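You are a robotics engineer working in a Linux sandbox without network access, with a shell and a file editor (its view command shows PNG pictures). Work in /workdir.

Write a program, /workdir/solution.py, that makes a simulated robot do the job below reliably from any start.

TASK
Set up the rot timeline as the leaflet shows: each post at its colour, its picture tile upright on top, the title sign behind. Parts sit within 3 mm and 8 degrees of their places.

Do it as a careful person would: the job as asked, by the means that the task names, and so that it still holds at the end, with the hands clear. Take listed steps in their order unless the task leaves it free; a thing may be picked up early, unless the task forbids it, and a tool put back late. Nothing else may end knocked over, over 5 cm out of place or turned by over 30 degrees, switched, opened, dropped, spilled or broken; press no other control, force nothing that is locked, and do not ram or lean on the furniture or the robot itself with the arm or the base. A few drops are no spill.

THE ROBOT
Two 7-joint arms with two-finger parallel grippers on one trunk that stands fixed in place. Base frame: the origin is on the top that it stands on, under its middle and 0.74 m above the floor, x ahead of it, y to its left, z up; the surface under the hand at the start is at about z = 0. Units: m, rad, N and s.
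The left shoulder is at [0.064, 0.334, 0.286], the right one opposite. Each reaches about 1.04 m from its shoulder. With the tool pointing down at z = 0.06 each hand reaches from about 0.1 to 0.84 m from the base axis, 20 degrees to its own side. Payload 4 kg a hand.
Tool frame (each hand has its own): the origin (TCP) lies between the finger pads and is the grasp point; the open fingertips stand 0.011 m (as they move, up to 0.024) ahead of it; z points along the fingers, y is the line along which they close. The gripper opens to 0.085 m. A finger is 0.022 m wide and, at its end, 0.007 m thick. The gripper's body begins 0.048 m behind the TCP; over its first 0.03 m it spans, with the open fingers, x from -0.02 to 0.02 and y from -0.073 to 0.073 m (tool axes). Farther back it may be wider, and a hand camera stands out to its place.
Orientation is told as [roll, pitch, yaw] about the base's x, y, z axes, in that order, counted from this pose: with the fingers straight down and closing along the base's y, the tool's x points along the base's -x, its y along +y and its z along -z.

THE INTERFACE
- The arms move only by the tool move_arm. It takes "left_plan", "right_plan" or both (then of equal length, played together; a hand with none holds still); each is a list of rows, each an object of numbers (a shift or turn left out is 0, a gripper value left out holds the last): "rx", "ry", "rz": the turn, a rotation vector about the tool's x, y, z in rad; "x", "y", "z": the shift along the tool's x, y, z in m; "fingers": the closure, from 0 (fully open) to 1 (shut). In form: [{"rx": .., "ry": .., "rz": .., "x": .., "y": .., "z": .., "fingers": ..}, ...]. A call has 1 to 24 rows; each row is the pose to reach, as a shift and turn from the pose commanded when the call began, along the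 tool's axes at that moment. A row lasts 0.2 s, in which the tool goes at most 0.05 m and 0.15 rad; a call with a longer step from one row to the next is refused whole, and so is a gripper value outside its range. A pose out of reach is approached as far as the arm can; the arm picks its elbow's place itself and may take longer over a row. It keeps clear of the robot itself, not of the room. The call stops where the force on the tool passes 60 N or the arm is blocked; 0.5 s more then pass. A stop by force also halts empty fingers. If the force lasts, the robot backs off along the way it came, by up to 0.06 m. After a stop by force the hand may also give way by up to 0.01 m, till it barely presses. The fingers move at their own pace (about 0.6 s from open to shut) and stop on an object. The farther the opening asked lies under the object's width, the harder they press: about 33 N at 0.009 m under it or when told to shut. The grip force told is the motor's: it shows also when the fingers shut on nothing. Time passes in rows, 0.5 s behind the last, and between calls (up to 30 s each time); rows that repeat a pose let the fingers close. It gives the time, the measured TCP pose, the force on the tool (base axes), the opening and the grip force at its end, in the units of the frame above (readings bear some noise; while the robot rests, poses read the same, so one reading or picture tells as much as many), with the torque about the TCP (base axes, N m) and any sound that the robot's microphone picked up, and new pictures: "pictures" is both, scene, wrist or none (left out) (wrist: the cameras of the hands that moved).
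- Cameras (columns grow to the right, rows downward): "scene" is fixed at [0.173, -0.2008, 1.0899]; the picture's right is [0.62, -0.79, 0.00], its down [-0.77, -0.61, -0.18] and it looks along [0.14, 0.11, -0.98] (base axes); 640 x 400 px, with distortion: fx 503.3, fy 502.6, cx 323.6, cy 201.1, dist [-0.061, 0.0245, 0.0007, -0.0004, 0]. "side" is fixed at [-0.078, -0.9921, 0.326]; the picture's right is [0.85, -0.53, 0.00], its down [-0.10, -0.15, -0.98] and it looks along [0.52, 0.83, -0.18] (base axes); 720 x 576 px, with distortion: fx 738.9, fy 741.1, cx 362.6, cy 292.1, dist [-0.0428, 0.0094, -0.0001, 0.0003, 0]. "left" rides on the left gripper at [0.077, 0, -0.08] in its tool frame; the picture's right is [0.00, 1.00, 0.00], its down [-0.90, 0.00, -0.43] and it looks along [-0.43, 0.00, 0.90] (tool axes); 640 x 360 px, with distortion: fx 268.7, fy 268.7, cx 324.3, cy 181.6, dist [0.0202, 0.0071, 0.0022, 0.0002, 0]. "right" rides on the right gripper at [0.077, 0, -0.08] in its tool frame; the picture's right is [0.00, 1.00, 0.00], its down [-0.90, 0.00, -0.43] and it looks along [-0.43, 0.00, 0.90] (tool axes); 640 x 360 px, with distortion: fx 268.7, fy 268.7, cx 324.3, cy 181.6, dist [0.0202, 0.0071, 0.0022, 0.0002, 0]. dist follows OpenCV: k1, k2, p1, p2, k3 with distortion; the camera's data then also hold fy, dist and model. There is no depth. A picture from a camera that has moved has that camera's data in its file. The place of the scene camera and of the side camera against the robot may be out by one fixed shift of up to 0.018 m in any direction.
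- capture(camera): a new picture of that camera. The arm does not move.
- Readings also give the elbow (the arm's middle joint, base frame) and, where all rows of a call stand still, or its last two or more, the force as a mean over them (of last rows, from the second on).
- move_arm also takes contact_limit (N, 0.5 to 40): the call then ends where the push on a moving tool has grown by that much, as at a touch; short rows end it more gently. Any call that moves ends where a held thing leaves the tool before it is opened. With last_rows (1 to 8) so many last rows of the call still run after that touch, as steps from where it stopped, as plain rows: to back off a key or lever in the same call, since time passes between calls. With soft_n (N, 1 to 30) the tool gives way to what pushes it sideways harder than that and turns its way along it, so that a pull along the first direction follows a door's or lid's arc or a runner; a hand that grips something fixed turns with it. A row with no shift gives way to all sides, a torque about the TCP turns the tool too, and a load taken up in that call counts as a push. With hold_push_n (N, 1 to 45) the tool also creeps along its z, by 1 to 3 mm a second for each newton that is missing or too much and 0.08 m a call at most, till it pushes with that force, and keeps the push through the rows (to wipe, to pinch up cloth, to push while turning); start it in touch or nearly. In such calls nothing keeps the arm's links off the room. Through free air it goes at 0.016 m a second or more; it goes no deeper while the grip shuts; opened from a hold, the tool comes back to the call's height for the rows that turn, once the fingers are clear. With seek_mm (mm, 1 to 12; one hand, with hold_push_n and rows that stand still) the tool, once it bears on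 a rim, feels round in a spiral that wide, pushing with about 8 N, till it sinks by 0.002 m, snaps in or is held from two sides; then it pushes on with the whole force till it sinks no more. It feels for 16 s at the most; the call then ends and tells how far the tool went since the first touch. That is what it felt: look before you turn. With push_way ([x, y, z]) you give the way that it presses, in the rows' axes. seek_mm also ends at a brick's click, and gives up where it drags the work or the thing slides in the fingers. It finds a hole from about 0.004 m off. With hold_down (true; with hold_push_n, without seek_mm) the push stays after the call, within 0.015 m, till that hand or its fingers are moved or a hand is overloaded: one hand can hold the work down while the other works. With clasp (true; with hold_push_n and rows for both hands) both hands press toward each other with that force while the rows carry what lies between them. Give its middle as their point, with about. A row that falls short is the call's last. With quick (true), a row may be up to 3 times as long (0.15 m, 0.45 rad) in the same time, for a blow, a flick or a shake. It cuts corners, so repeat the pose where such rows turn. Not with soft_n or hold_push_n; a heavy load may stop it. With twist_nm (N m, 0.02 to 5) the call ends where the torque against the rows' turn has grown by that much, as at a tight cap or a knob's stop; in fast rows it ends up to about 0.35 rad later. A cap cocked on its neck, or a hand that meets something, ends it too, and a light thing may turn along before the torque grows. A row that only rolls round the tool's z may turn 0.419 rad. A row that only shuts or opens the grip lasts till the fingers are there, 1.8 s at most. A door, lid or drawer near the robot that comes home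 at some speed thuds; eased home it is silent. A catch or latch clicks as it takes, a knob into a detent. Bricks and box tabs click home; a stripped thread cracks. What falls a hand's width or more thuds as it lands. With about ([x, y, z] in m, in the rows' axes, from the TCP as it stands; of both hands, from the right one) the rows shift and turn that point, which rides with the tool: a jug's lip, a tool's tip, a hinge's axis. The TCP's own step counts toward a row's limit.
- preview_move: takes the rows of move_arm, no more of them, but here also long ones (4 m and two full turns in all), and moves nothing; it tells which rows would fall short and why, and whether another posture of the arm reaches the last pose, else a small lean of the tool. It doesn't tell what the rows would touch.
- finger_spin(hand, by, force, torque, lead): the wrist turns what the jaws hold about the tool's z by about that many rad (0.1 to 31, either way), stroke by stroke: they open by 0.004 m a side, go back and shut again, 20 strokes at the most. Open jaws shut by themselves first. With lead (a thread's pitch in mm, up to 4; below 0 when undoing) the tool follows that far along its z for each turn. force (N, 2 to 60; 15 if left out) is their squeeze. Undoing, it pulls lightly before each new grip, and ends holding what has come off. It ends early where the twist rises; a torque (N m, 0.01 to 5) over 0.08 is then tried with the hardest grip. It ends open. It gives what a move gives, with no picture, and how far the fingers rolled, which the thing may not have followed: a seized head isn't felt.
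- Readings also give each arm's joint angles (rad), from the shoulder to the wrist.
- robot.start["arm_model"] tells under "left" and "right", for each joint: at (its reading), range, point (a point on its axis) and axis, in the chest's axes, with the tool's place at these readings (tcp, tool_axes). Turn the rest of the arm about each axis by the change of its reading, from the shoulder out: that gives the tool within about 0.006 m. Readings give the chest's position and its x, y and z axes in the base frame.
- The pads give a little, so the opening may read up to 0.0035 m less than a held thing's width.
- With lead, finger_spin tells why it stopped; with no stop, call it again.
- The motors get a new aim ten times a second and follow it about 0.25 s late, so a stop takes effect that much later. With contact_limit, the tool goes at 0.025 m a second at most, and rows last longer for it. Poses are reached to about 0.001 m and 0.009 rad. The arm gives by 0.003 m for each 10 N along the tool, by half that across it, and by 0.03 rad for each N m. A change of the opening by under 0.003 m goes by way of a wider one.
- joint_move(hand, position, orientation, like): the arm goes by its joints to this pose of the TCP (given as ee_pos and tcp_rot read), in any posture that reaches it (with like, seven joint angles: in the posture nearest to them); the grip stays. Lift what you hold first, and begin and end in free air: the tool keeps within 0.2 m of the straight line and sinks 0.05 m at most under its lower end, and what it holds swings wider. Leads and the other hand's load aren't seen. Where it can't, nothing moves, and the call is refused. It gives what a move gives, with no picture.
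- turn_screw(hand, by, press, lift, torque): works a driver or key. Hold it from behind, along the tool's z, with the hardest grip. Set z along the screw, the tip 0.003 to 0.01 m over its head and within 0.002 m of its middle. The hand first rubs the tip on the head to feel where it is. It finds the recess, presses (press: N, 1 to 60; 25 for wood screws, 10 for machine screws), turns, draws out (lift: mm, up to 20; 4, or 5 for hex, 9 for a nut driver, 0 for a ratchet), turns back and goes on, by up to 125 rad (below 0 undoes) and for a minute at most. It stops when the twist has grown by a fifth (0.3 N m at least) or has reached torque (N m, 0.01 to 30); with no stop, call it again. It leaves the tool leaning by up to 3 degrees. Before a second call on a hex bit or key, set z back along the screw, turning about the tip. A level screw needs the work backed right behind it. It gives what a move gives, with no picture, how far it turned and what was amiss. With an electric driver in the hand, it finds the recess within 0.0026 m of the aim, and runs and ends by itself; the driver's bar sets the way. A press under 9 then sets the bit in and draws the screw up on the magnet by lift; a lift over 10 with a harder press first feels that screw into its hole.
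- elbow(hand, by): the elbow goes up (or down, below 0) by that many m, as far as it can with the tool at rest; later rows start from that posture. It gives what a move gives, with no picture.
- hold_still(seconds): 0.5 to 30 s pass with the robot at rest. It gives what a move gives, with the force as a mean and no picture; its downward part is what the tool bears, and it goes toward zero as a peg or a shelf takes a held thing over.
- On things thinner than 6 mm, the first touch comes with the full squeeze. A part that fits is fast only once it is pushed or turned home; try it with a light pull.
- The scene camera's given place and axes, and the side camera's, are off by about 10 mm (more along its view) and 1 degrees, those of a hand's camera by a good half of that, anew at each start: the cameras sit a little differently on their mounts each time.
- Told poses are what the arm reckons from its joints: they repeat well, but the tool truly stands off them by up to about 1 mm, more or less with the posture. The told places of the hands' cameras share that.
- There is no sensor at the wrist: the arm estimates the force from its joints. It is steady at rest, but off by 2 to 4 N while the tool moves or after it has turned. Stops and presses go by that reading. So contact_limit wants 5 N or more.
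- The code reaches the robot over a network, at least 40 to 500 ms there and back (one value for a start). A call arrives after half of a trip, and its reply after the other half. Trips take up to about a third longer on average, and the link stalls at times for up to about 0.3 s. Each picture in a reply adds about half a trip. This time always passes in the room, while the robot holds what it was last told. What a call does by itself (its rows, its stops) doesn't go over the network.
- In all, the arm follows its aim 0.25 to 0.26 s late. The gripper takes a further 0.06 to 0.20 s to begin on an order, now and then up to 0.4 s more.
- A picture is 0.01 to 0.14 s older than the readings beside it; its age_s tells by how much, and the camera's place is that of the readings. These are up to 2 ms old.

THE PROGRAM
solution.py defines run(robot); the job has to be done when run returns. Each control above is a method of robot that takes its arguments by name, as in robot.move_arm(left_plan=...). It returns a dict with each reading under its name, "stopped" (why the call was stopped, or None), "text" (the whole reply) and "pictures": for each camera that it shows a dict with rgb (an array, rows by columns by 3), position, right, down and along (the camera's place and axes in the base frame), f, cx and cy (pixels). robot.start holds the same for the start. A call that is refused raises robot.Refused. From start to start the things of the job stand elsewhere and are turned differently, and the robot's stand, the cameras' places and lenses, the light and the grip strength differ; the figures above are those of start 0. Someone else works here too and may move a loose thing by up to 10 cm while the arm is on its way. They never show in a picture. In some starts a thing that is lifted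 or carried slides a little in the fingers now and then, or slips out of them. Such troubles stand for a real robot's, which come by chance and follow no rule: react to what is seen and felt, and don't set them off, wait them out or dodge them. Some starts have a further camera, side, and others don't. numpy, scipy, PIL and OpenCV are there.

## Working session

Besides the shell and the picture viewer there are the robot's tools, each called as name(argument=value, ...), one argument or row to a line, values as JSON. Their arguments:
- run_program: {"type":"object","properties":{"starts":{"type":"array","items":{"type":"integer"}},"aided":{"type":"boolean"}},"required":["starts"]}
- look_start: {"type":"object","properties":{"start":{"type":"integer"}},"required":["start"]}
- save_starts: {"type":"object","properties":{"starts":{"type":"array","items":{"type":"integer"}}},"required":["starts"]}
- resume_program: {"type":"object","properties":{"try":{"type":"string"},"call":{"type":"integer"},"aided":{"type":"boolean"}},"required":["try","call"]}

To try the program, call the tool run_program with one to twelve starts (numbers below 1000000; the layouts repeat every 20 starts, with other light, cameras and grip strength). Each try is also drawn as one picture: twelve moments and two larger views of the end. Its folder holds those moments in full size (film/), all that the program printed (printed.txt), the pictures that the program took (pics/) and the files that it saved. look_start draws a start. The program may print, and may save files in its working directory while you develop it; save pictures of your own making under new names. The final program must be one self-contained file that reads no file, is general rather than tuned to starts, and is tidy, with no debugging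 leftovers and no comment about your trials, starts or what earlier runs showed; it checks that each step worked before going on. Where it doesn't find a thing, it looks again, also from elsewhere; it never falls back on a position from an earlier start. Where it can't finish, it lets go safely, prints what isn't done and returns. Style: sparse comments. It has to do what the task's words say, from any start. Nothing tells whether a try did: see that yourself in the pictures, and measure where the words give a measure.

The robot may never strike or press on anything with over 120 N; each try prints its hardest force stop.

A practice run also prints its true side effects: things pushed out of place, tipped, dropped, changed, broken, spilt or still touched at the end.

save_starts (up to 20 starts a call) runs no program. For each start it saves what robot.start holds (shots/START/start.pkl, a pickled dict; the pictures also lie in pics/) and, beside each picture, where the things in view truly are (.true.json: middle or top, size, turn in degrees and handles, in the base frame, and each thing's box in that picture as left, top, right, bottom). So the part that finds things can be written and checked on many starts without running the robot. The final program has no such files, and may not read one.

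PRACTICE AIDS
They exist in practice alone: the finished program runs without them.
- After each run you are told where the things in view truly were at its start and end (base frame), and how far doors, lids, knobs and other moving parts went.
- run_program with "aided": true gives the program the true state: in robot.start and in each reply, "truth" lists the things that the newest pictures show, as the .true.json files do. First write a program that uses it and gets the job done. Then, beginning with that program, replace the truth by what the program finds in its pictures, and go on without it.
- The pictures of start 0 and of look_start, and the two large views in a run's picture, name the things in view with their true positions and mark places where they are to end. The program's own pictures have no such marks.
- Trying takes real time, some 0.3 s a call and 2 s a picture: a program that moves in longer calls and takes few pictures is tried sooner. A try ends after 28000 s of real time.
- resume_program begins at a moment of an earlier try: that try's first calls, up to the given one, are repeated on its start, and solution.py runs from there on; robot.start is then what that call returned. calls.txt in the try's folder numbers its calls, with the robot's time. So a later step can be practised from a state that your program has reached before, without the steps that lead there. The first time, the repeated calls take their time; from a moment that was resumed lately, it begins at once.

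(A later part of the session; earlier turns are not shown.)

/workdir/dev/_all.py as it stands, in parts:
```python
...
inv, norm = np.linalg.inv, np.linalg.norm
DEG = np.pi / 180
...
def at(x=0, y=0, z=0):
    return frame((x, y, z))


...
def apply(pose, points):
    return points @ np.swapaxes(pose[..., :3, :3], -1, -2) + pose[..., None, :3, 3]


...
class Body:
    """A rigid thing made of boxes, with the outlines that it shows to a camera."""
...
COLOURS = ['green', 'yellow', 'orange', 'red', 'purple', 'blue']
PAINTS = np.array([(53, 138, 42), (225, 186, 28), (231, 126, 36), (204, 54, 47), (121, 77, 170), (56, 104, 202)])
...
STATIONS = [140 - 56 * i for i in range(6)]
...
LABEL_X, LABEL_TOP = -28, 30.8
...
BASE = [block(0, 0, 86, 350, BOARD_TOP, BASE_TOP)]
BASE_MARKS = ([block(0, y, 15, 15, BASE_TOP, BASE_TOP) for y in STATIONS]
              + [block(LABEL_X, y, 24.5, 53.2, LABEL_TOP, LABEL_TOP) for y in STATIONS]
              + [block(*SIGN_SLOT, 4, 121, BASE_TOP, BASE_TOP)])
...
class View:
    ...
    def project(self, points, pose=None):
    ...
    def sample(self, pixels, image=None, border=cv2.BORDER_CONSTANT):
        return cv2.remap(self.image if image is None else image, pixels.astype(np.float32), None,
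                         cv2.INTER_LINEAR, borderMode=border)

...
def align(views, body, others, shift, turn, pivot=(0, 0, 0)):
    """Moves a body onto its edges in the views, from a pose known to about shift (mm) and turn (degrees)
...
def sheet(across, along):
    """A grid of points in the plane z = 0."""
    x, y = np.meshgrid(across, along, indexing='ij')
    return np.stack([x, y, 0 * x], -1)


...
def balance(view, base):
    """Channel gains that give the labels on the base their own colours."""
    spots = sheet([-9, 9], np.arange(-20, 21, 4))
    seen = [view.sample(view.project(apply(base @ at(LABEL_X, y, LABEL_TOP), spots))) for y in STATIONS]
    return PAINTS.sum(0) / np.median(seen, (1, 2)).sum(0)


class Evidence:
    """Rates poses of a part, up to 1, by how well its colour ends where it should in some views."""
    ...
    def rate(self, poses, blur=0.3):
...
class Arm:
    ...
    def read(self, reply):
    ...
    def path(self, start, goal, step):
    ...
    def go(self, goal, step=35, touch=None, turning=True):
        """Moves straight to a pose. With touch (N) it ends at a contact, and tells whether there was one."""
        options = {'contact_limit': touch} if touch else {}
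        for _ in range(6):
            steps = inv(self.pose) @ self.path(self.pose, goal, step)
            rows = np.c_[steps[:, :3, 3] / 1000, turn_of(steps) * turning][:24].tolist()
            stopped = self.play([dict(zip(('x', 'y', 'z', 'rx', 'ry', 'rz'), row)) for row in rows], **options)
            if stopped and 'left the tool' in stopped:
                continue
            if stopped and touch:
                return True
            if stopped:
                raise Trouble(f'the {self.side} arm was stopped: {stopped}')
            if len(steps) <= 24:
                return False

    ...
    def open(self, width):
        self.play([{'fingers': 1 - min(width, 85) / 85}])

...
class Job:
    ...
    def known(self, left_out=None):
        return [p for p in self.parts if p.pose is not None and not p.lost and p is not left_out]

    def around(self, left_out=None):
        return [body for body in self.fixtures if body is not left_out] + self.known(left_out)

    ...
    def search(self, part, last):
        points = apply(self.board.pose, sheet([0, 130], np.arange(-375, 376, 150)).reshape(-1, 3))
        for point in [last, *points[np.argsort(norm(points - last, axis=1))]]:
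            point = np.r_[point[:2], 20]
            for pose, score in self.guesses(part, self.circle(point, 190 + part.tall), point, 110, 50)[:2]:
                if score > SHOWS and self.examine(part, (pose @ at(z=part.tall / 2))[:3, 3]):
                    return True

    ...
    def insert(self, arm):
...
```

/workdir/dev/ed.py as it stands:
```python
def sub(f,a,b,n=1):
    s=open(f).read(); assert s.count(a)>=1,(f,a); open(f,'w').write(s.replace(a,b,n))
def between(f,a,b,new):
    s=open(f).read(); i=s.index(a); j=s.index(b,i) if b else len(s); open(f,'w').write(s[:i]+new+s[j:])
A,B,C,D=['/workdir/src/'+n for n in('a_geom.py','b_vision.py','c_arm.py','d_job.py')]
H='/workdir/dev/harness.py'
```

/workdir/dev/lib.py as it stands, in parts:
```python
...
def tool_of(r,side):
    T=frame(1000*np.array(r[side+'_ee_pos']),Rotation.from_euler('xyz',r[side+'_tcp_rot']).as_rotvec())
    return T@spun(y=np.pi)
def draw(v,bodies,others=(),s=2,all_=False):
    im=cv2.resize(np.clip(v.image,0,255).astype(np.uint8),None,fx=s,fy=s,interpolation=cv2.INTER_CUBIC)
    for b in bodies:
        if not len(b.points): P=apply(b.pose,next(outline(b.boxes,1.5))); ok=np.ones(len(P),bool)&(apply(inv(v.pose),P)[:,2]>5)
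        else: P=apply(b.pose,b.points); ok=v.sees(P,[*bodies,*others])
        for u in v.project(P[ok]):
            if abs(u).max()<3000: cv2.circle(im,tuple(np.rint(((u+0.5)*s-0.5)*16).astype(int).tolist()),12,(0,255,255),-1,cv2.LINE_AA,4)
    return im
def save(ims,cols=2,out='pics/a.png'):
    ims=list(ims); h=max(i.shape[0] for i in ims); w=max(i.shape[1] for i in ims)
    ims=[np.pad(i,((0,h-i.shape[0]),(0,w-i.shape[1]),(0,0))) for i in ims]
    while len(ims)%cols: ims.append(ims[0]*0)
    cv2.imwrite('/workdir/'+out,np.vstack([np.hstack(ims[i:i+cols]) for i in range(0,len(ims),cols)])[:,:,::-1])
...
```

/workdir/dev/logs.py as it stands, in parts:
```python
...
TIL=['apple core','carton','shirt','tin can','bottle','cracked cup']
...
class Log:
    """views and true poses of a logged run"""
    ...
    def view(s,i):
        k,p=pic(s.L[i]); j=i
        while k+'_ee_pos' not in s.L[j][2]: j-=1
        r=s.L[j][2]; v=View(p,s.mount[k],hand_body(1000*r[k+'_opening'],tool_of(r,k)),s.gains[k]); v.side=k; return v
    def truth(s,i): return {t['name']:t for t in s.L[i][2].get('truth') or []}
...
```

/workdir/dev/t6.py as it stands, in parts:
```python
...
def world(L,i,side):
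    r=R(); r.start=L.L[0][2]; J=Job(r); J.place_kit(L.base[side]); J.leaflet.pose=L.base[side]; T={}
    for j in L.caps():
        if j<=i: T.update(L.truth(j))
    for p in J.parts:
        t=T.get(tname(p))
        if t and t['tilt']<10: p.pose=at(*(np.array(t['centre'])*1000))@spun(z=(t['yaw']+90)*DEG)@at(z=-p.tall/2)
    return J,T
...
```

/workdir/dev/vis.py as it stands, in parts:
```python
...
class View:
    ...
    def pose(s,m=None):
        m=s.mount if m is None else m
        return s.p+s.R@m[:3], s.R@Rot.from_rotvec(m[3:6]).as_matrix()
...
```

View /workdir/pics/a.png

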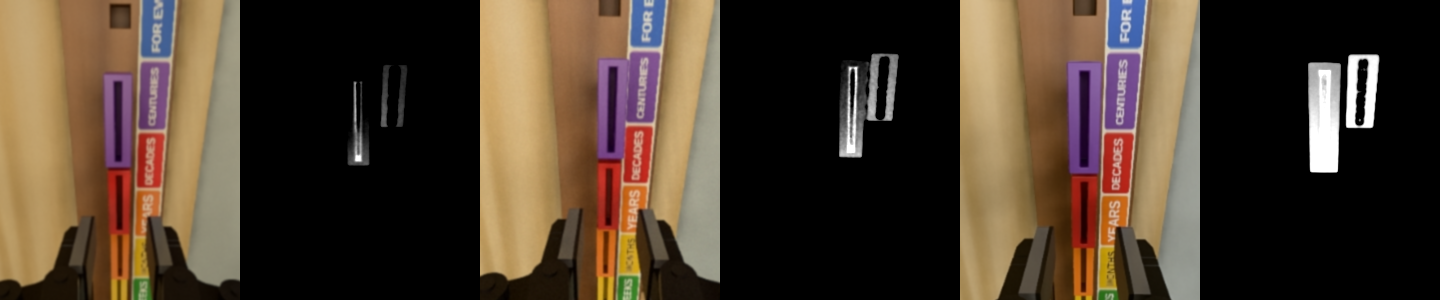

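```bash
cd /workdir/dev && cat > t9.py <<'E'
from t6 import *
def chroma(rgb):
    r,g,b=np.moveaxis(rgb,-1,0); return (r-(g+b)/2+0.866j*(g-b))/(r+g+b+80)
def labels(v,base):
    spots=sheet([-9,9],np.arange(-20,21,4))
    return np.median([v.sample(v.project(apply(base@at(LABEL_X,y,LABEL_TOP),spots))) for y in STATIONS],(1,2))
for run in ['012_start%d'%s for s in (13,15,16,17,18,19,24,30)]:
    L=Log(run)
    for m in re.finditer(r'\[(\d+) \d+\] mount',L.txt):
        v=L.view(int(m[1])); c=labels(v,L.base[v.side]); r=chroma(c)/chroma(PAINTS)
        print(run[4:],v.side[0],L.gains[v.side],'hue',np.angle(r,True).round(),'sat',abs(r),'purple',c[4].round())
    if run[-2:] in('18','30'):
        v=L.view(176 if run[-2:]=='18' else 181); print('   later',v.side,labels(v,L.base[v.side])[4].round())
E
python3 t9.py
```

```text
start13 r [0.95 0.98 1.03] hue [-5. -2. -2.  2.  8.  1.] sat [0.74 0.89 0.85 0.85 0.74 0.71] purple [121.  82. 148.]
start13 l [0.94 0.96 0.98] hue [-5. -2. -2.  1.  8. -1.] sat [0.92 0.92 0.87 0.88 0.75 0.74] purple [130.  88. 159.]
start15 r [1.25 1.31 1.36] hue [-3. -1. -1.  1.  5.  0.] sat [0.85 0.91 0.87 0.96 0.88 0.91] purple [117.  74. 152.]
start15 l [1.18 1.26 1.35] hue [-2.  0. -1. -1.  1.  1.] sat [0.97 1.   0.92 0.91 0.95 0.94] purple [122.  79. 167.]
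start16 r [0.99 1.02 1.06] hue [ 1. -1. -1. -1.  3.  1.] sat [0.97 0.97 0.95 0.92 0.89 0.87] purple [123.  80. 162.]
start16 l [1.02 1.09 1.08] hue [-1. -1. -1. -0.  5. -1.] sat [0.88 0.95 0.93 0.92 0.8  0.81] purple [127.  86. 161.]
start17 r [1.15 1.2  1.3 ] hue [-1. -0. -1. -1.  2.  0.] sat [0.93 1.   0.95 0.96 0.91 1.03] purple [124.  81. 167.]
start17 l [1.02 1.04 1.04] hue [-5. -1. -2.  1.  7. -1.] sat [0.85 0.92 0.86 0.87 0.76 0.79] purple [127.  85. 156.]
start18 r [0.97 0.98 0.96] hue [-2. -2. -3.  0.  8. -1.] sat [0.91 0.86 0.84 0.9  0.74 0.82] purple [124.  84. 151.]
start18 l [0.81 0.82 0.74] hue [-10.  -6.  -4.   3.  30.  -3.] sat [0.75 0.75 0.72 0.8  0.55 0.59] purple [136.  92. 137.]
   later left [118.  77. 121.]
start19 r [1.13 1.21 1.39] hue [ 1.  1.  1. -1. -3.  2.] sat [0.98 1.03 1.04 1.07 1.15 1.11] purple [117.  72. 177.]
start19 l [1.04 1.12 1.18] hue [-1. -0. -1. -1.  1.  1.] sat [0.97 0.98 0.97 0.92 0.93 0.99] purple [124.  81. 169.]
start24 r [1.15 1.19 1.3 ] hue [ 1. -0.  0. -1. -1.  0.] sat [0.99 1.05 1.05 0.99 1.01 1.09] purple [121.  78. 173.]
start24 l [1.01 1.03 1.08] hue [-2. -1. -1.  1.  4. -1.] sat [0.86 0.97 0.93 0.87 0.79 0.78] purple [127.  86. 161.]
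start30 r [0.98 1.01 1.01] hue [-3. -3. -2.  0.  8.  0.] sat [0.84 0.86 0.92 0.88 0.72 0.77] purple [127.  87. 154.]
start30 l [0.92 0.88 0.78] hue [-6. -4. -4.  2. 21. -2.] sat [0.83 0.82 0.81 0.83 0.61 0.63] purple [136.  92. 147.]
   later left [119.  78. 130.]
```

```bash
cd /workdir/dev && cat >> t9.py <<'E'
E
python3 - <<'E'
import sys; sys.path.insert(0,'/workdir/dev')
from t6 import *
def labels(v,base):
    spots=sheet([-9,9],np.arange(-20,21,4))
    return np.median([v.sample(v.project(apply(base@at(LABEL_X,y,LABEL_TOP),spots))) for y in STATIONS],(1,2))
print(PAINTS.T)
for run in ['012_start18','012_start30','012_start19']:
    L=Log(run)
    for m in re.finditer(r'\[(\d+) \d+\] mount',L.txt):
        caps=[c for c in L.caps() if c<=int(m[1])][-3:]
        for i in caps[::2]:
            v=L.view(i); c=labels(v,L.base[v.side])/L.gains[v.side]
            if v.side=='left' or run[-1]=='8': print(run,v.side,i,c.T.round().astype(int).tolist(),[np.polyfit(PAINTS[:,k],c[:,k],1).round(2).tolist() for k in range(3)])
E
```

```text
[[ 53 225 231 204 121  56]
 [138 186 126  54  77 104]
 [ 42  28  36  47 170 202]]
012_start18 right 15 [[0, 0, 0, 219, 137, 63], [0, 0, 0, 67, 91, 101], [0, 0, 0, 61, 168, 181]] [[0.08, 58.43], [-0.77, 131.59], [1.08, -26.03]]
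012_start18 right 19 [[63, 226, 227, 214, 128, 61], [142, 181, 125, 66, 86, 98], [48, 48, 57, 59, 157, 175]] [[0.96, 10.2], [0.88, 15.26], [0.76, 24.39]]
012_start18 left 33 [[77, 234, 235, 0, 0, 0], [144, 181, 135, 0, 0, 0], [56, 66, 84, 0, 0, 0]] [[0.88, -39.53], [1.65, -111.16], [-0.36, 66.39]]
012_start18 left 37 [[91, 250, 250, 245, 167, 91], [161, 195, 146, 91, 112, 127], [68, 76, 89, 82, 186, 210]] [[0.93, 44.14], [0.79, 48.79], [0.8, 48.7]]
012_start30 left 32 [[73, 239, 243, 0, 0, 0], [153, 197, 145, 0, 0, 0], [61, 63, 89, 0, 0, 0]] [[0.92, -43.75], [1.78, -120.26], [-0.37, 67.93]]
012_start30 left 36 [[70, 224, 226, 218, 148, 84], [149, 185, 132, 80, 104, 125], [59, 61, 71, 76, 187, 216]] [[0.86, 33.79], [0.77, 41.32], [0.91, 31.95]]
012_start19 left 33 [[57, 225, 234, 0, 0, 0], [125, 172, 120, 0, 0, 0], [39, 26, 40, 0, 0, 0]] [[0.91, -49.33], [1.53, -104.91], [-0.18, 33.49]]
012_start19 left 37 [[54, 216, 220, 196, 119, 50], [124, 166, 112, 54, 73, 84], [37, 26, 33, 47, 143, 157]] [[0.95, 0.84], [0.86, 4.07], [0.77, 6.48]]
```

```bash
cd /workdir && python3 - <<'E'
import sys; sys.path.insert(0,'dev')
from ed import *
between(B,"def balance(","class Evidence",'''def balance(view, base):
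    """Channel gains that give the labels on the base their own colours, but for a white sheen."""
    spots = sheet([-9, 9], np.arange(-20, 21, 4))
    seen = np.median([view.sample(view.project(apply(base @ at(LABEL_X, y, LABEL_TOP), spots))) for y in STATIONS], (1, 2))
    return least_squares(lambda x: (seen * x[:3] - x[3] - PAINTS).ravel(), [1, 1, 1, 0]).x[:3]


''')
E
cd dev && python3 t9.py | cut -c1-130 | grep -E "18|30|19|13" && cat > t10.py <<'E'
from t6 import *
import collections
Q=collections.defaultdict(list)
for run in sys.argv[1:]:
    L=Log(run); lines=L.txt.split('\n')
    for a,b in zip(lines,lines[1:]):
        m=re.match(r'\[(\d+) \d+\]    align (\w+ \w+) q (\S+)',a); r=re.search(r'rate \[(.*)\]',b)
        if not(m and r) or 'sign' in a: continue
        i=int(m[1]); v=L.view(i); J,T=world(L,i,v.side); p=next(q for q in J.parts if q.name==m[2])
        if p.pose is None: continue
        q=align([v],p,J.around(p),(1.5,1.5,1),(1,2.5,1),(0,0,5)); Q[p.name].append((float(r[1]),Evidence(p,[v]).rate(p.pose[None])[0],q))
for k,v in Q.items():
    v=np.sort(np.array(v),0); print(k,len(v),'old',v[:4,0],'new',v[:4,1],'share',v[:4,2])
E
python3 t10.py 012_start{13,15,16,17,18,19,24,30}
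```

```text
start13 r [1.13 1.22 1.37] hue [-0. -0. -1.  1. -1.  2.] sat [0.76 0.88 0.83 0.84 0.87 0.83] purple [145. 102. 197.]
start13 l [1.06 1.14 1.17] hue [-3.  0. -1.  1.  2. -1.] sat [0.97 0.92 0.85 0.87 0.79 0.8 ] purple [148. 104. 190.]
start15 l [1.22 1.33 1.46] hue [-1.  1. -1. -1. -2.  1.] sat [0.98 0.99 0.9  0.89 1.01 0.99] purple [126.  83. 181.]
start16 r [1.05 1.1  1.17] hue [ 2. -0. -1. -2. -0.  1.] sat [0.98 0.97 0.94 0.91 0.94 0.92] purple [130.  86. 179.]
start16 l [1.12 1.23 1.24] hue [-0.  1. -0. -1.  1. -1.] sat [0.9  0.95 0.93 0.91 0.85 0.86] purple [139.  96. 184.]
start17 r [1.18 1.24 1.39] hue [-0.  0. -0. -1. -1.  1.] sat [0.93 0.99 0.94 0.95 0.96 1.07] purple [128.  85. 178.]
start17 l [1.16 1.24 1.28] hue [-2.  1. -1.  0. -0. -1.] sat [0.88 0.92 0.83 0.85 0.85 0.88] purple [144. 102. 193.]
start18 r [1.09 1.16 1.23] hue [ 1.  0. -3. -1. -3.  1.] sat [0.93 0.83 0.8  0.87 0.88 0.95] purple [140. 100. 193.]
start18 l [1.1  1.21 1.2 ] hue [-3. -1. -3.  1.  5. -2.] sat [0.8  0.7  0.64 0.75 0.67 0.78] purple [184. 136. 223.]
   later left [160. 114. 197.]
start19 r [1.08 1.13 1.31] hue [-0. -1.  0. -1. -1.  2.] sat [0.95 1.03 1.05 1.07 1.14 1.1 ] purple [112.  66. 167.]
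start19 l [1.07 1.17 1.27] hue [-0.  0. -0. -1. -2.  2.] sat [0.98 0.98 0.96 0.91 0.98 1.03] purple [127.  85. 181.]
start24 r [1.12 1.15 1.25] hue [ 1. -1. -0. -1. -0.  0.] sat [0.98 1.05 1.05 1.   1.   1.07] purple [118.  75. 166.]
start24 l [1.12 1.19 1.26] hue [-0.  1.  0.  1.  0. -1.] sat [0.9  0.97 0.93 0.86 0.83 0.82] purple [141. 100. 187.]
start30 r [1.13 1.2  1.26] hue [-0. -1. -1. -1.  0.  1.] sat [0.86 0.85 0.9  0.86 0.82 0.87] purple [146. 104. 193.]
start30 l [1.15 1.18 1.11] hue [-1. -0. -3.  1.  5. -2.] sat [0.88 0.8  0.77 0.79 0.7  0.77] purple [170. 123. 208.]
   later left [149. 104. 184.]
green post 22 old [0.5  0.62 0.62 0.69] new [0.53 0.72 0.72 0.73] share [0.9  0.92 0.93 0.94]
yellow post 22 old [0.49 0.53 0.61 0.65] new [0.54 0.57 0.64 0.65] share [0.96 0.97 0.98 0.98]
orange post 23 old [0.27 0.28 0.3  0.32] new [0.27 0.28 0.31 0.33] share [0.79 0.83 0.87 0.9 ]
red post 22 old [0.48 0.55 0.57 0.58] new [0.49 0.55 0.57 0.59] share [0.85 0.92 0.94 0.94]
purple post 26 old [0.07 0.07 0.09 0.1 ] new [0.24 0.24 0.27 0.28] share [0.77 0.81 0.82 0.83]
blue post 18 old [0.3  0.35 0.36 0.37] new [0.42 0.44 0.44 0.45] share [0.88 0.9  0.91 0.93]
green tile 15 old [0.62 0.64 0.65 0.66] new [0.61 0.63 0.64 0.65] share [0.81 0.82 0.84 0.84]
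yellow tile 15 old [0.32 0.35 0.42 0.45] new [0.32 0.35 0.42 0.47] share [0.67 0.67 0.67 0.86]
orange tile 14 old [0.56 0.57 0.59 0.59] new [0.57 0.57 0.58 0.59] share [0.75 0.79 0.8  0.83]
red tile 15 old [0.66 0.66 0.66 0.67] new [0.65 0.66 0.67 0.67] share [0.7  0.7  0.77 0.8 ]
purple tile 14 old [0.46 0.46 0.48 0.48] new [0.44 0.46 0.48 0.49] share [0.56 0.62 0.68 0.78]
blue tile 13 old [0.58 0.59 0.61 0.62] new [0.57 0.58 0.61 0.62] share [0.55 0.59 0.67 0.69]
```

```bash
cd /workdir/dev && cat > t11.py <<'E'
from logs import *
for run in sys.argv[1:]:
    L=Log(run); lines=L.txt.split('\n')
    for k,a in enumerate(lines):
        if re.search(r'\] grip \w+ .*\(40, ',a):
            m=next((b for b in lines[k:k+30] if re.search(r'open \w 0 ->',b)),None)
            if not m: continue
            i=int(re.match(r'\[(\d+)',m)[1]); side=a.split()[3]; name=lines[k-1].split('pick ')[1].strip(); r=L.L[i][2]
            j=max(j for j in range(i-3,i) if L.L[j][1].get('contact_limit')); t=L.truth(max(c for c in L.caps() if c<i))[TIL[COLOURS.index(name.split()[0])]+' tile']
            T=tool_of(L.L[i-1][2],side); c=np.array(t['centre'])*1000; d=(inv(T)@at(*c))[:3,3]
            yaw=(np.degrees(np.arctan2(T[1,1],T[0,1]))-t['yaw']+45)%90-45
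            print(run[4:],side[0],'w %4.1f'%(1000*r[side+'_opening']),'open %.0f'%(1000*L.L[i-1][2][side+'_opening']),'z touch %.1f pre %.1f post %.1f'%tuple(1000*L.L[n][2][side+'_ee_pos'][2] for n in(j,i-1,i)),'Fz',[round(L.L[n][2][side+'_force'][2],1) for n in(j-1,j,i-1,i)],'tile',d.round(1),'z',round(c[2],1),'yaw %.0f'%yaw,'lean',(T[:2,2]/DEG).round(1))
E
python3 t11.py 012_start30 012_start13 011_start14 011_start12 011_start6 011_start9 011_start2
```

```text
start30 r w 40.1 open 48 z touch 43.7 pre 43.7 post 44.9 Fz [1.9, -0.4, -1.5, 0.4] tile [-0.2 -1.3 19.7] z 24.0 yaw -1 lean [-0.4 -1.1]
start30 r w  0.0 open 56 z touch 33.2 pre 34.5 post 34.7 Fz [0.1, -1.3, -1.6, -0.5] tile [-0.5 -0.4 24.5] z 10.0 yaw -0 lean [-1.6 -0.9]
start30 r w 40.1 open 48 z touch 30.3 pre 30.3 post 31.6 Fz [1.0, -2.2, -2.2, 0.4] tile [-0.2 -0.7 20.3] z 10.0 yaw -0 lean [-1.3 -1.2]
start30 r w  0.0 open 48 z touch 30.5 pre 31.2 post 34.9 Fz [0.5, 2.8, 1.8, 6.8] tile [-0.7  0.8 21.2] z 10.0 yaw 0 lean [-2. -1.]
start30 r w  0.0 open 48 z touch 29.8 pre 29.8 post 34.8 Fz [0.0, 0.0, -0.5, 5.7] tile [-0.4 -0.8 19.8] z 10.0 yaw -0 lean [-1.1 -0.7]
start30 r w  0.0 open 49 z touch 30.3 pre 30.3 post 34.8 Fz [-1.1, 0.4, -0.8, 5.5] tile [-0.3  1.1 20.3] z 10.0 yaw 0 lean [-1.7 -1. ]
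start30 r w  0.0 open 48 z touch 30.6 pre 31.5 post 34.8 Fz [-1.1, 2.1, 1.6, 5.1] tile [-0.5  0.7 21.5] z 10.0 yaw 1 lean [-2.1 -1.5]
start14 r w 40.0 open 48 z touch 29.6 pre 29.6 post 31.2 Fz [-1.3, 0.5, 0.5, 3.9] tile [ 0.2 -0.6 19.6] z 10.0 yaw -1 lean [-0.8 -1. ]
start14 r w  0.0 open 48 z touch 29.8 pre 29.8 post 34.5 Fz [0.1, 0.5, 0.5, 7.1] tile [ 1.3 -0.8 19.8] z 10.0 yaw 0 lean [-1.2 -0.5]
start14 r w 40.0 open 48 z touch 29.4 pre 29.4 post 30.9 Fz [0.7, 0.4, 0.4, 1.7] tile [ 0.5 -0.3 19.4] z 10.0 yaw 0 lean [-0.9 -0.3]
start14 l w 40.4 open 48 z touch 29.4 pre 29.4 post 30.8 Fz [-0.4, 0.4, 0.4, -0.9] tile [-0.3  1.5 19.4] z 10.0 yaw 0 lean [-0.1  0.1]
start14 r w  0.0 open 48 z touch 30.0 pre 30.0 post 34.6 Fz [-0.9, 1.1, 1.1, 8.5] tile [-0.1 -0.7 20. ] z 10.0 yaw -1 lean [-1.5 -0.4]
start14 r w  0.0 open 48 z touch 30.0 pre 30.0 post 34.5 Fz [-0.7, 0.9, 0.9, 6.9] tile [-0.1 -1.  20. ] z 10.0 yaw -0 lean [-1.5 -0.6]
start14 r w 40.0 open 48 z touch 32.6 pre 32.6 post 33.2 Fz [1.0, 0.3, 0.3, 1.7] tile [ 0.4 -0.3 20.8] z 12.0 yaw -1 lean [-6.9 -0.9]
start14 l w 40.0 open 48 z touch 33.0 pre 33.0 post 33.8 Fz [1.9, 0.2, 0.2, 1.0] tile [-1.6  1.7 21.4] z 12.0 yaw 0 lean [-7.   0.6]
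start14 r w 40.0 open 48 z touch 32.3 pre 32.3 post 33.3 Fz [0.8, -0.3, -0.3, 1.1] tile [ 1.  -0.9 20.5] z 12.0 yaw -1 lean [-6.6  0. ]
start14 l w  0.0 open 48 z touch 33.0 pre 33.0 post 34.4 Fz [0.8, -0.8, -0.8, 0.9] tile [ 0.3  0.7 21.3] z 12.0 yaw 0 lean [-7.4  0. ]
start14 l w 40.0 open 48 z touch 29.7 pre 29.7 post 31.0 Fz [0.8, 2.1, 2.1, 2.1] tile [-1.2  1.6 19.7] z 10.0 yaw -0 lean [-0.2  0.5]
start12 r w 39.9 open 48 z touch 30.6 pre 30.6 post 31.5 Fz [0.9, 1.0, 1.0, 2.3] tile [-1.1 -2.1 20.8] z 10.0 yaw 0 lean [-1.  -3.9]
start12 r w 39.9 open 48 z touch 30.2 pre 30.2 post 31.3 Fz [-1.0, 1.2, 1.2, 3.5] tile [-0.4 -0.5 20.2] z 10.0 yaw 0 lean [-0.4 -1.6]
start12 l w 39.9 open 48 z touch 29.6 pre 29.6 post 30.8 Fz [-0.3, 1.7, 1.7, 3.9] tile [-0.4  1.  19.6] z 10.0 yaw -0 lean [-0.2  0.5]
start12 r w 39.9 open 48 z touch 30.6 pre 30.6 post 31.7 Fz [-0.6, 1.8, 1.8, 3.1] tile [ 0.2 -1.1 20.6] z 10.0 yaw 0 lean [-0.9 -2.5]
start12 r w 40.3 open 48 z touch 29.9 pre 29.9 post 30.9 Fz [0.5, 0.4, 0.4, 1.3] tile [-0.7 -0.8 19.9] z 10.0 yaw 1 lean [-0.5 -1.2]
start12 r w 39.9 open 48 z touch 29.8 pre 29.8 post 30.8 Fz [0.1, 1.4, 1.4, 2.3] tile [ 0.1 -0.1 19.8] z 10.0 yaw 0 lean [-0.7 -0.1]
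start12 r w 39.9 open 48 z touch 29.5 pre 29.5 post 31.1 Fz [-1.4, 2.9, 2.9, 3.8] tile [-0.5 -0.8 19.5] z 10.0 yaw -0 lean [ 0.1 -0.7]
start12 l w 39.9 open 48 z touch 31.1 pre 31.1 post 32.0 Fz [0.7, 0.2, 0.2, 3.5] tile [ 0.8 -0.3 20.1] z 11.0 yaw -0 lean [0.1 3.8]
start12 l w 40.3 open 48 z touch 29.4 pre 29.4 post 30.7 Fz [0.3, 0.6, 0.6, 1.8] tile [ 0.7 -1.  19.4] z 10.0 yaw -1 lean [0.  0.2]
start12 r w 40.3 open 48 z touch 29.9 pre 29.9 post 30.9 Fz [-1.2, 0.7, 0.7, 2.2] tile [ 1.1  0.4 19.9] z 10.0 yaw 0 lean [-0.8 -0.6]
start12 l w 39.9 open 48 z touch 29.5 pre 29.5 post 30.7 Fz [0.7, 1.3, 1.3, 3.7] tile [ 1.1 -0.2 19.5] z 10.0 yaw -0 lean [0.  0.4]
start12 r w 39.9 open 48 z touch 30.0 pre 30.0 post 31.0 Fz [-0.2, 0.9, 0.9, 3.9] tile [-0.  -1.4 20. ] z 10.0 yaw -1 lean [-0.9 -0.5]
start6 r w 40.3 open 48 z touch 43.4 pre 43.4 post 44.6 Fz [-0.1, 0.5, 0.5, 3.2] tile [ 1.3  0.6 19.4] z 24.0 yaw -1 lean [-1.2 -0.8]
start9 r w 40.0 open 48 z touch 30.6 pre 30.6 post 31.6 Fz [-0.2, 1.3, 1.3, 4.4] tile [-0.3 -0.9 20.6] z 10.0 yaw 0 lean [-0.9 -1.7]
start9 l w 40.3 open 48 z touch 29.3 pre 29.3 post 30.5 Fz [0.0, 0.2, 0.2, 3.0] tile [-0.3  1.9 19.3] z 10.0 yaw -0 lean [-0.3  0.1]
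start9 r w 40.0 open 48 z touch 30.1 pre 30.1 post 31.3 Fz [-0.1, 1.6, 1.6, 3.3] tile [-1.  -1.4 20.1] z 10.0 yaw 1 lean [-0.5 -0.9]
start9 l w 40.0 open 48 z touch 29.9 pre 29.9 post 30.9 Fz [-0.6, 0.2, 0.2, 1.9] tile [-0.4  0.7 19.9] z 10.0 yaw 0 lean [-1.   0.1]
start9 r w 40.0 open 48 z touch 30.7 pre 30.7 post 31.8 Fz [-0.2, 0.6, 0.6, 2.0] tile [-0.1 -1.  20.7] z 10.0 yaw -0 lean [-1.4 -1.5]
start9 r w 40.0 open 48 z touch 32.9 pre 32.9 post 34.1 Fz [-0.5, 2.1, 2.1, 4.0] tile [-1.2 -0.5 19.9] z 13.0 yaw -0 lean [-0.2 -0.5]
start2 r w 39.9 open 48 z touch 29.6 pre 29.6 post 30.9 Fz [0.5, -0.7, -0.7, 0.6] tile [-0.   0.6 19.6] z 10.0 yaw -0 lean [-2.6 -0.6]
start2 l w 39.9 open 48 z touch 29.7 pre 29.7 post 31.0 Fz [-1.5, -0.2, -0.2, 2.5] tile [ 0.3  0.5 19.7] z 10.0 yaw -0 lean [-1.  -0.3]
start2 r w 39.9 open 48 z touch 29.9 pre 29.9 post 31.1 Fz [-0.1, 1.3, 1.3, 2.5] tile [-0.4 -0.1 19.9] z 10.0 yaw -0 lean [-1.6 -1.6]
start2 l w 39.9 open 48 z touch 30.2 pre 30.2 post 31.6 Fz [0.1, -0.4, -0.4, 2.0] tile [ 0.2  0.2 20.2] z 10.0 yaw 0 lean [-1.7  0.6]
start2 r w 39.9 open 48 z touch 30.0 pre 30.0 post 31.0 Fz [0.0, 0.5, 0.5, 1.5] tile [-0.6 -0.3 20. ] z 10.0 yaw 0 lean [-1.6 -1.2]
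start2 l w  0.0 open 48 z touch 30.0 pre 30.0 post 34.8 Fz [-0.5, 1.6, 1.6, 7.6] tile [ 0.5  0.1 20. ] z 10.0 yaw 0 lean [-1.4  0.3]
start2 l w 39.9 open 49 z touch 29.3 pre 29.3 post 30.8 Fz [0.7, 0.8, 0.8, 3.8] tile [ 1.   1.  19.3] z 10.0 yaw 0 lean [-0.4  0.2]
start2 r w 39.9 open 48 z touch 31.6 pre 31.6 post 32.9 Fz [0.2, 2.3, 2.3, 2.7] tile [ 0.4  0.4 18.6] z 13.0 yaw 0 lean [-1.2 -0.6]
```

```bash
cd /workdir && python3 - <<'E'
import re,glob,numpy as np
R=[]
for f in sorted(glob.glob('runs/01[12]_*/debug.txt')):
    for blk in open(f).read().split('== examine ')[1:]:
        name=blk.split('\n')[0].strip(); blk=blk.split('examine ->')[0]
        G=[(float(m[1]),np.array(m[2].split(),float)) for m in re.finditer(r'guess (\S+) \[(.*?)\]',blk)]
        A=[(float(m[1]),m[2]) for m in re.finditer(r'align \w+ \w+ q (\S+) .*?(?:true d=\[(.*?)\].*)?$',blk,re.M)][1::2]
        G=[g for g in G if g[0]>0.189]
        if not A: R.append((name,f[5:16],0,0,-1)); continue
        k=max(range(len(A)),key=lambda i:A[i][0]+(G[min(i,len(G)-1)][0]/2 if G else 0))
        R.append((name,f[5:16],A[k][0],G[min(k,len(G)-1)][0] if G else 0,round(float(np.linalg.norm(np.array(A[k][1].split(),float))),1) if A[k][1] else 99))
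good=[r for r in R if 0<=r[4]<4]; bad=[r for r in R if not 0<=r[4]<4]
print(len(good),'good; lowest share',sorted((r[2],r[3],r[0]) for r in good)[:8],'\nlowest score',sorted((r[3],r[2],r[0]) for r in good)[:8])
print(len(bad),'bad',[(r[0],r[1][4:],*r[2:]) for r in bad if r[2]>0])
E
```

```text
106 good; lowest share [(0.3, 0.39, 'blue post'), (0.57, 0.56, 'green tile'), (0.6, 0.44, 'orange tile'), (0.67, 0.68, 'yellow tile'), (0.69, 0.54, 'orange post'), (0.7, 0.69, 'yellow tile'), (0.7, 0.77, 'orange tile'), (0.72, 0.33, 'yellow tile')] 
lowest score [(0.25, 0.88, 'purple post'), (0.25, 0.88, 'purple post'), (0.25, 0.89, 'purple post'), (0.33, 0.72, 'yellow tile'), (0.35, 0.81, 'yellow tile'), (0.38, 0.78, 'blue post'), (0.39, 0.3, 'blue post'), (0.39, 0.75, 'yellow tile')]
16 bad [('yellow tile', 'start14', 0.42, 0.28, 189.4), ('title sign', 'start5/', 0.56, 1.0, 15.1), ('blue post', 'start6/', 0.51, 0.39, 15.2), ('purple post', 'start18', 0.42, 0.43, 24.5), ('purple post', 'start18', 0.4, 0.42, 24.1), ('purple post', 'start30', 0.43, 0.3, 19.3), ('green tile', 'start30', 0.31, 0.43, 26.7), ('green tile', 'start30', 0.28, 0.27, 105.0), ('green tile', 'start30', 0.62, 0.5, 5.2)]
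```

```bash
cd /workdir && for s in 16 17; do echo "-- $s"; sed -n '/== insert .*title sign/,$p' runs/012_start$s/debug.txt | grep -E "align|sunk|touch|open|sits" | cut -c1-135 | head -13; done; python3 - <<'E'
import re,glob,numpy as np
off=[];dia=[]
for f in sorted(glob.glob('/workdir/runs/01[12]_*/debug.txt')):
    m=re.search(r'survey \[(.*?)\] \n (\[\[.*?\]\])',open(f).read(),re.S)
    a=np.array(re.sub(r'[\[\]]',' ',m[2]).split(),float).reshape(6,6); j=list(map(int,m[1].split())); dia.append(a[range(6),j].min()); a[range(6),j]=0; off.append(a.max())
print(np.round(dia,2),np.round(off,2))
E
sed -n '/green tile slipped/,/green tile *$/p' runs/012_start30/debug.txt | grep -E "==|guess 0.[3-9]|examine|TROUBLE" | cut -c1-120 | head -20
```

```text
-- 16
[408 583]    align title sign q 0.77 [-0.06  0.07  0.43] [-0.01  0.24 -0.07] true d=[ 0.12 -0.01  1.37] yaw -90.0 tilt 0
[408 583]    align base q 0.52 [0.16 0.63 0.23] [-0.01 -0.    0.06] 
[413 591] sunk 14.7
[414 593]       open r 6.2 -> 6.0
[416 596]       open r 15 -> 15.1
[422 602]    align title sign q 0.85 [ 0.34 -0.77  0.03] [-0.25 -2.12  0.29] true d=[-0.02  0.81  0.93] yaw -90.0 tilt 2
[422 602] sits True [-2.06 -0.18 -0.  ]
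-- 17
[400 543]    align title sign q 0.83 [-0.1   0.07  0.81] [-0.01  0.13  0.03] true d=[-0.75  1.04 -1.92] yaw -90.0 tilt 0
[400 543]    align base q 0.64 [ 1.25 -2.35 -0.93] [ 0.01 -0.05  0.3 ] 
[405 549]       go r [323.7  43.6 119.5] err [-0.6 -0.2 17.8] [ 8. -3.  4.] touch q [ 1.5  0.6  0.8  1.8 -0.6  1.   1.1] w 2.9
[405 549] sunk 0.2
[408 555]       go r [318.5  43.6 133.5] err [0.6 0.6 6.2] [-2.  2.  0.] touch q [ 1.5  0.6  0.8  1.8 -0.5  1.   1.1] w 2.9
[412 559]       go r [323.7  44.4 121.7] err [ 0.2  0.  16.1] [0. 0. 2.] touch q [ 1.5  0.6  0.8  1.7 -0.5  1.   1.1] w 2.9
[412 559] sunk 1.9
[416 564]       go r [323.7  42.8 121.7] err [ 0.1  0.2 16.8] [0. 0. 4.] touch q [ 1.5  0.6  0.8  1.7 -0.5  1.   1.1] w 2.9
[416 564] sunk 1.2
[420 570]       go r [324.5  43.6 121.7] err [-0.6  0.1  4.1] [1. 2. 2.] touch q [ 1.4  0.6  0.8  1.8 -0.5  1.   1.1] w 2.9
[420 570] sunk 13.9
[421 571]       open r 6.2 -> 6.1
[423 574]       open r 15 -> 15.1
[0.61 0.54 0.48 0.42 0.54 0.6  0.53 0.53 0.53 0.44 0.51 0.49 0.62 0.45
 0.51 0.59] [0.34 0.47 0.46 0.43 0.38 0.41 0.37 0.46 0.41 0.43 0.41 0.46 0.4  0.45
 0.45 0.42]
[482 1052] TROUBLE the green tile slipped out
[484 1054] == find green tile 
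```

```bash
cd /workdir/dev && cat > t12.py <<'E'
from t6 import *
ims=[]
for s in (17,16,13,15,18,19):
    L=Log('012_start%d'%s); i=[int(m[1]) for m in re.finditer(r'\[(\d+) \d+\]    align base',L.txt)]; i0=int(re.search(r'\[(\d+) \d+\] == insert .*title sign',L.txt)[1]); i=min(k for k in i if k>i0)
    v=L.view(i); J,T=world(L,i,v.side); B0=L.base['right']; out=[]
    for marks in (BASE_MARKS,BASE_MARKS[6:],BASE_MARKS[-1:]):
        b=Body(BASE,B0.copy(),marks); o=[x for x in J.around(J.base)]
        q=align([v],b,o,(1.5,1.5,0.6),(0.1,0.1,0.3),(0,105,30)); out.append((round(float(q),2),((inv(B0)@b.pose@at(33,105,30))[:3,3]-[33,105,30]).round(1).tolist()))
    print(s,out,'left-right',(inv(B0)@L.base['left'])[:2,3])
    if s in(17,16): J.base.pose=B0; ims.append(draw(v,[J.base],J.known(),3)[:750,600:1300])
save(ims,2)
E
python3 t12.py
```

```text
17 [(0.62, [-0.1, -0.6, -0.3]), (0.62, [1.8, -0.7, 0.1]), (1.0, [-0.2, -0.6, 0.2])] left-right [-0.71  1.03]
16 [(0.5, [0.6, -0.1, -0.0]), (0.59, [-1.4, -0.2, 0.1]), (1.0, [0.6, -0.1, 0.1])] left-right [-0.09 -0.95]
13 [(0.49, [-0.2, -0.2, -0.0]), (0.61, [-0.2, -0.2, -0.0]), (1.0, [-0.2, -0.1, 0.0])] left-right [ 0.07 -0.78]
15 [(0.47, [1.5, -1.0, -0.2]), (0.56, [1.5, -1.0, -0.2]), (1.0, [-0.8, -0.8, -0.1])] left-right [ 0.39 -0.14]
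18 [(0.6, [0.1, -0.3, -0.2]), (0.61, [-2.0, -0.3, 0.1]), (1.0, [0.1, -0.2, 0.0])] left-right [-0.59  0.21]
19 [(0.54, [-0.4, 0.1, 0.4]), (0.57, [-2.6, -0.1, 0.3]), (1.0, [-0.4, 0.3, 0.6])] left-right [0.59 0.54]
```

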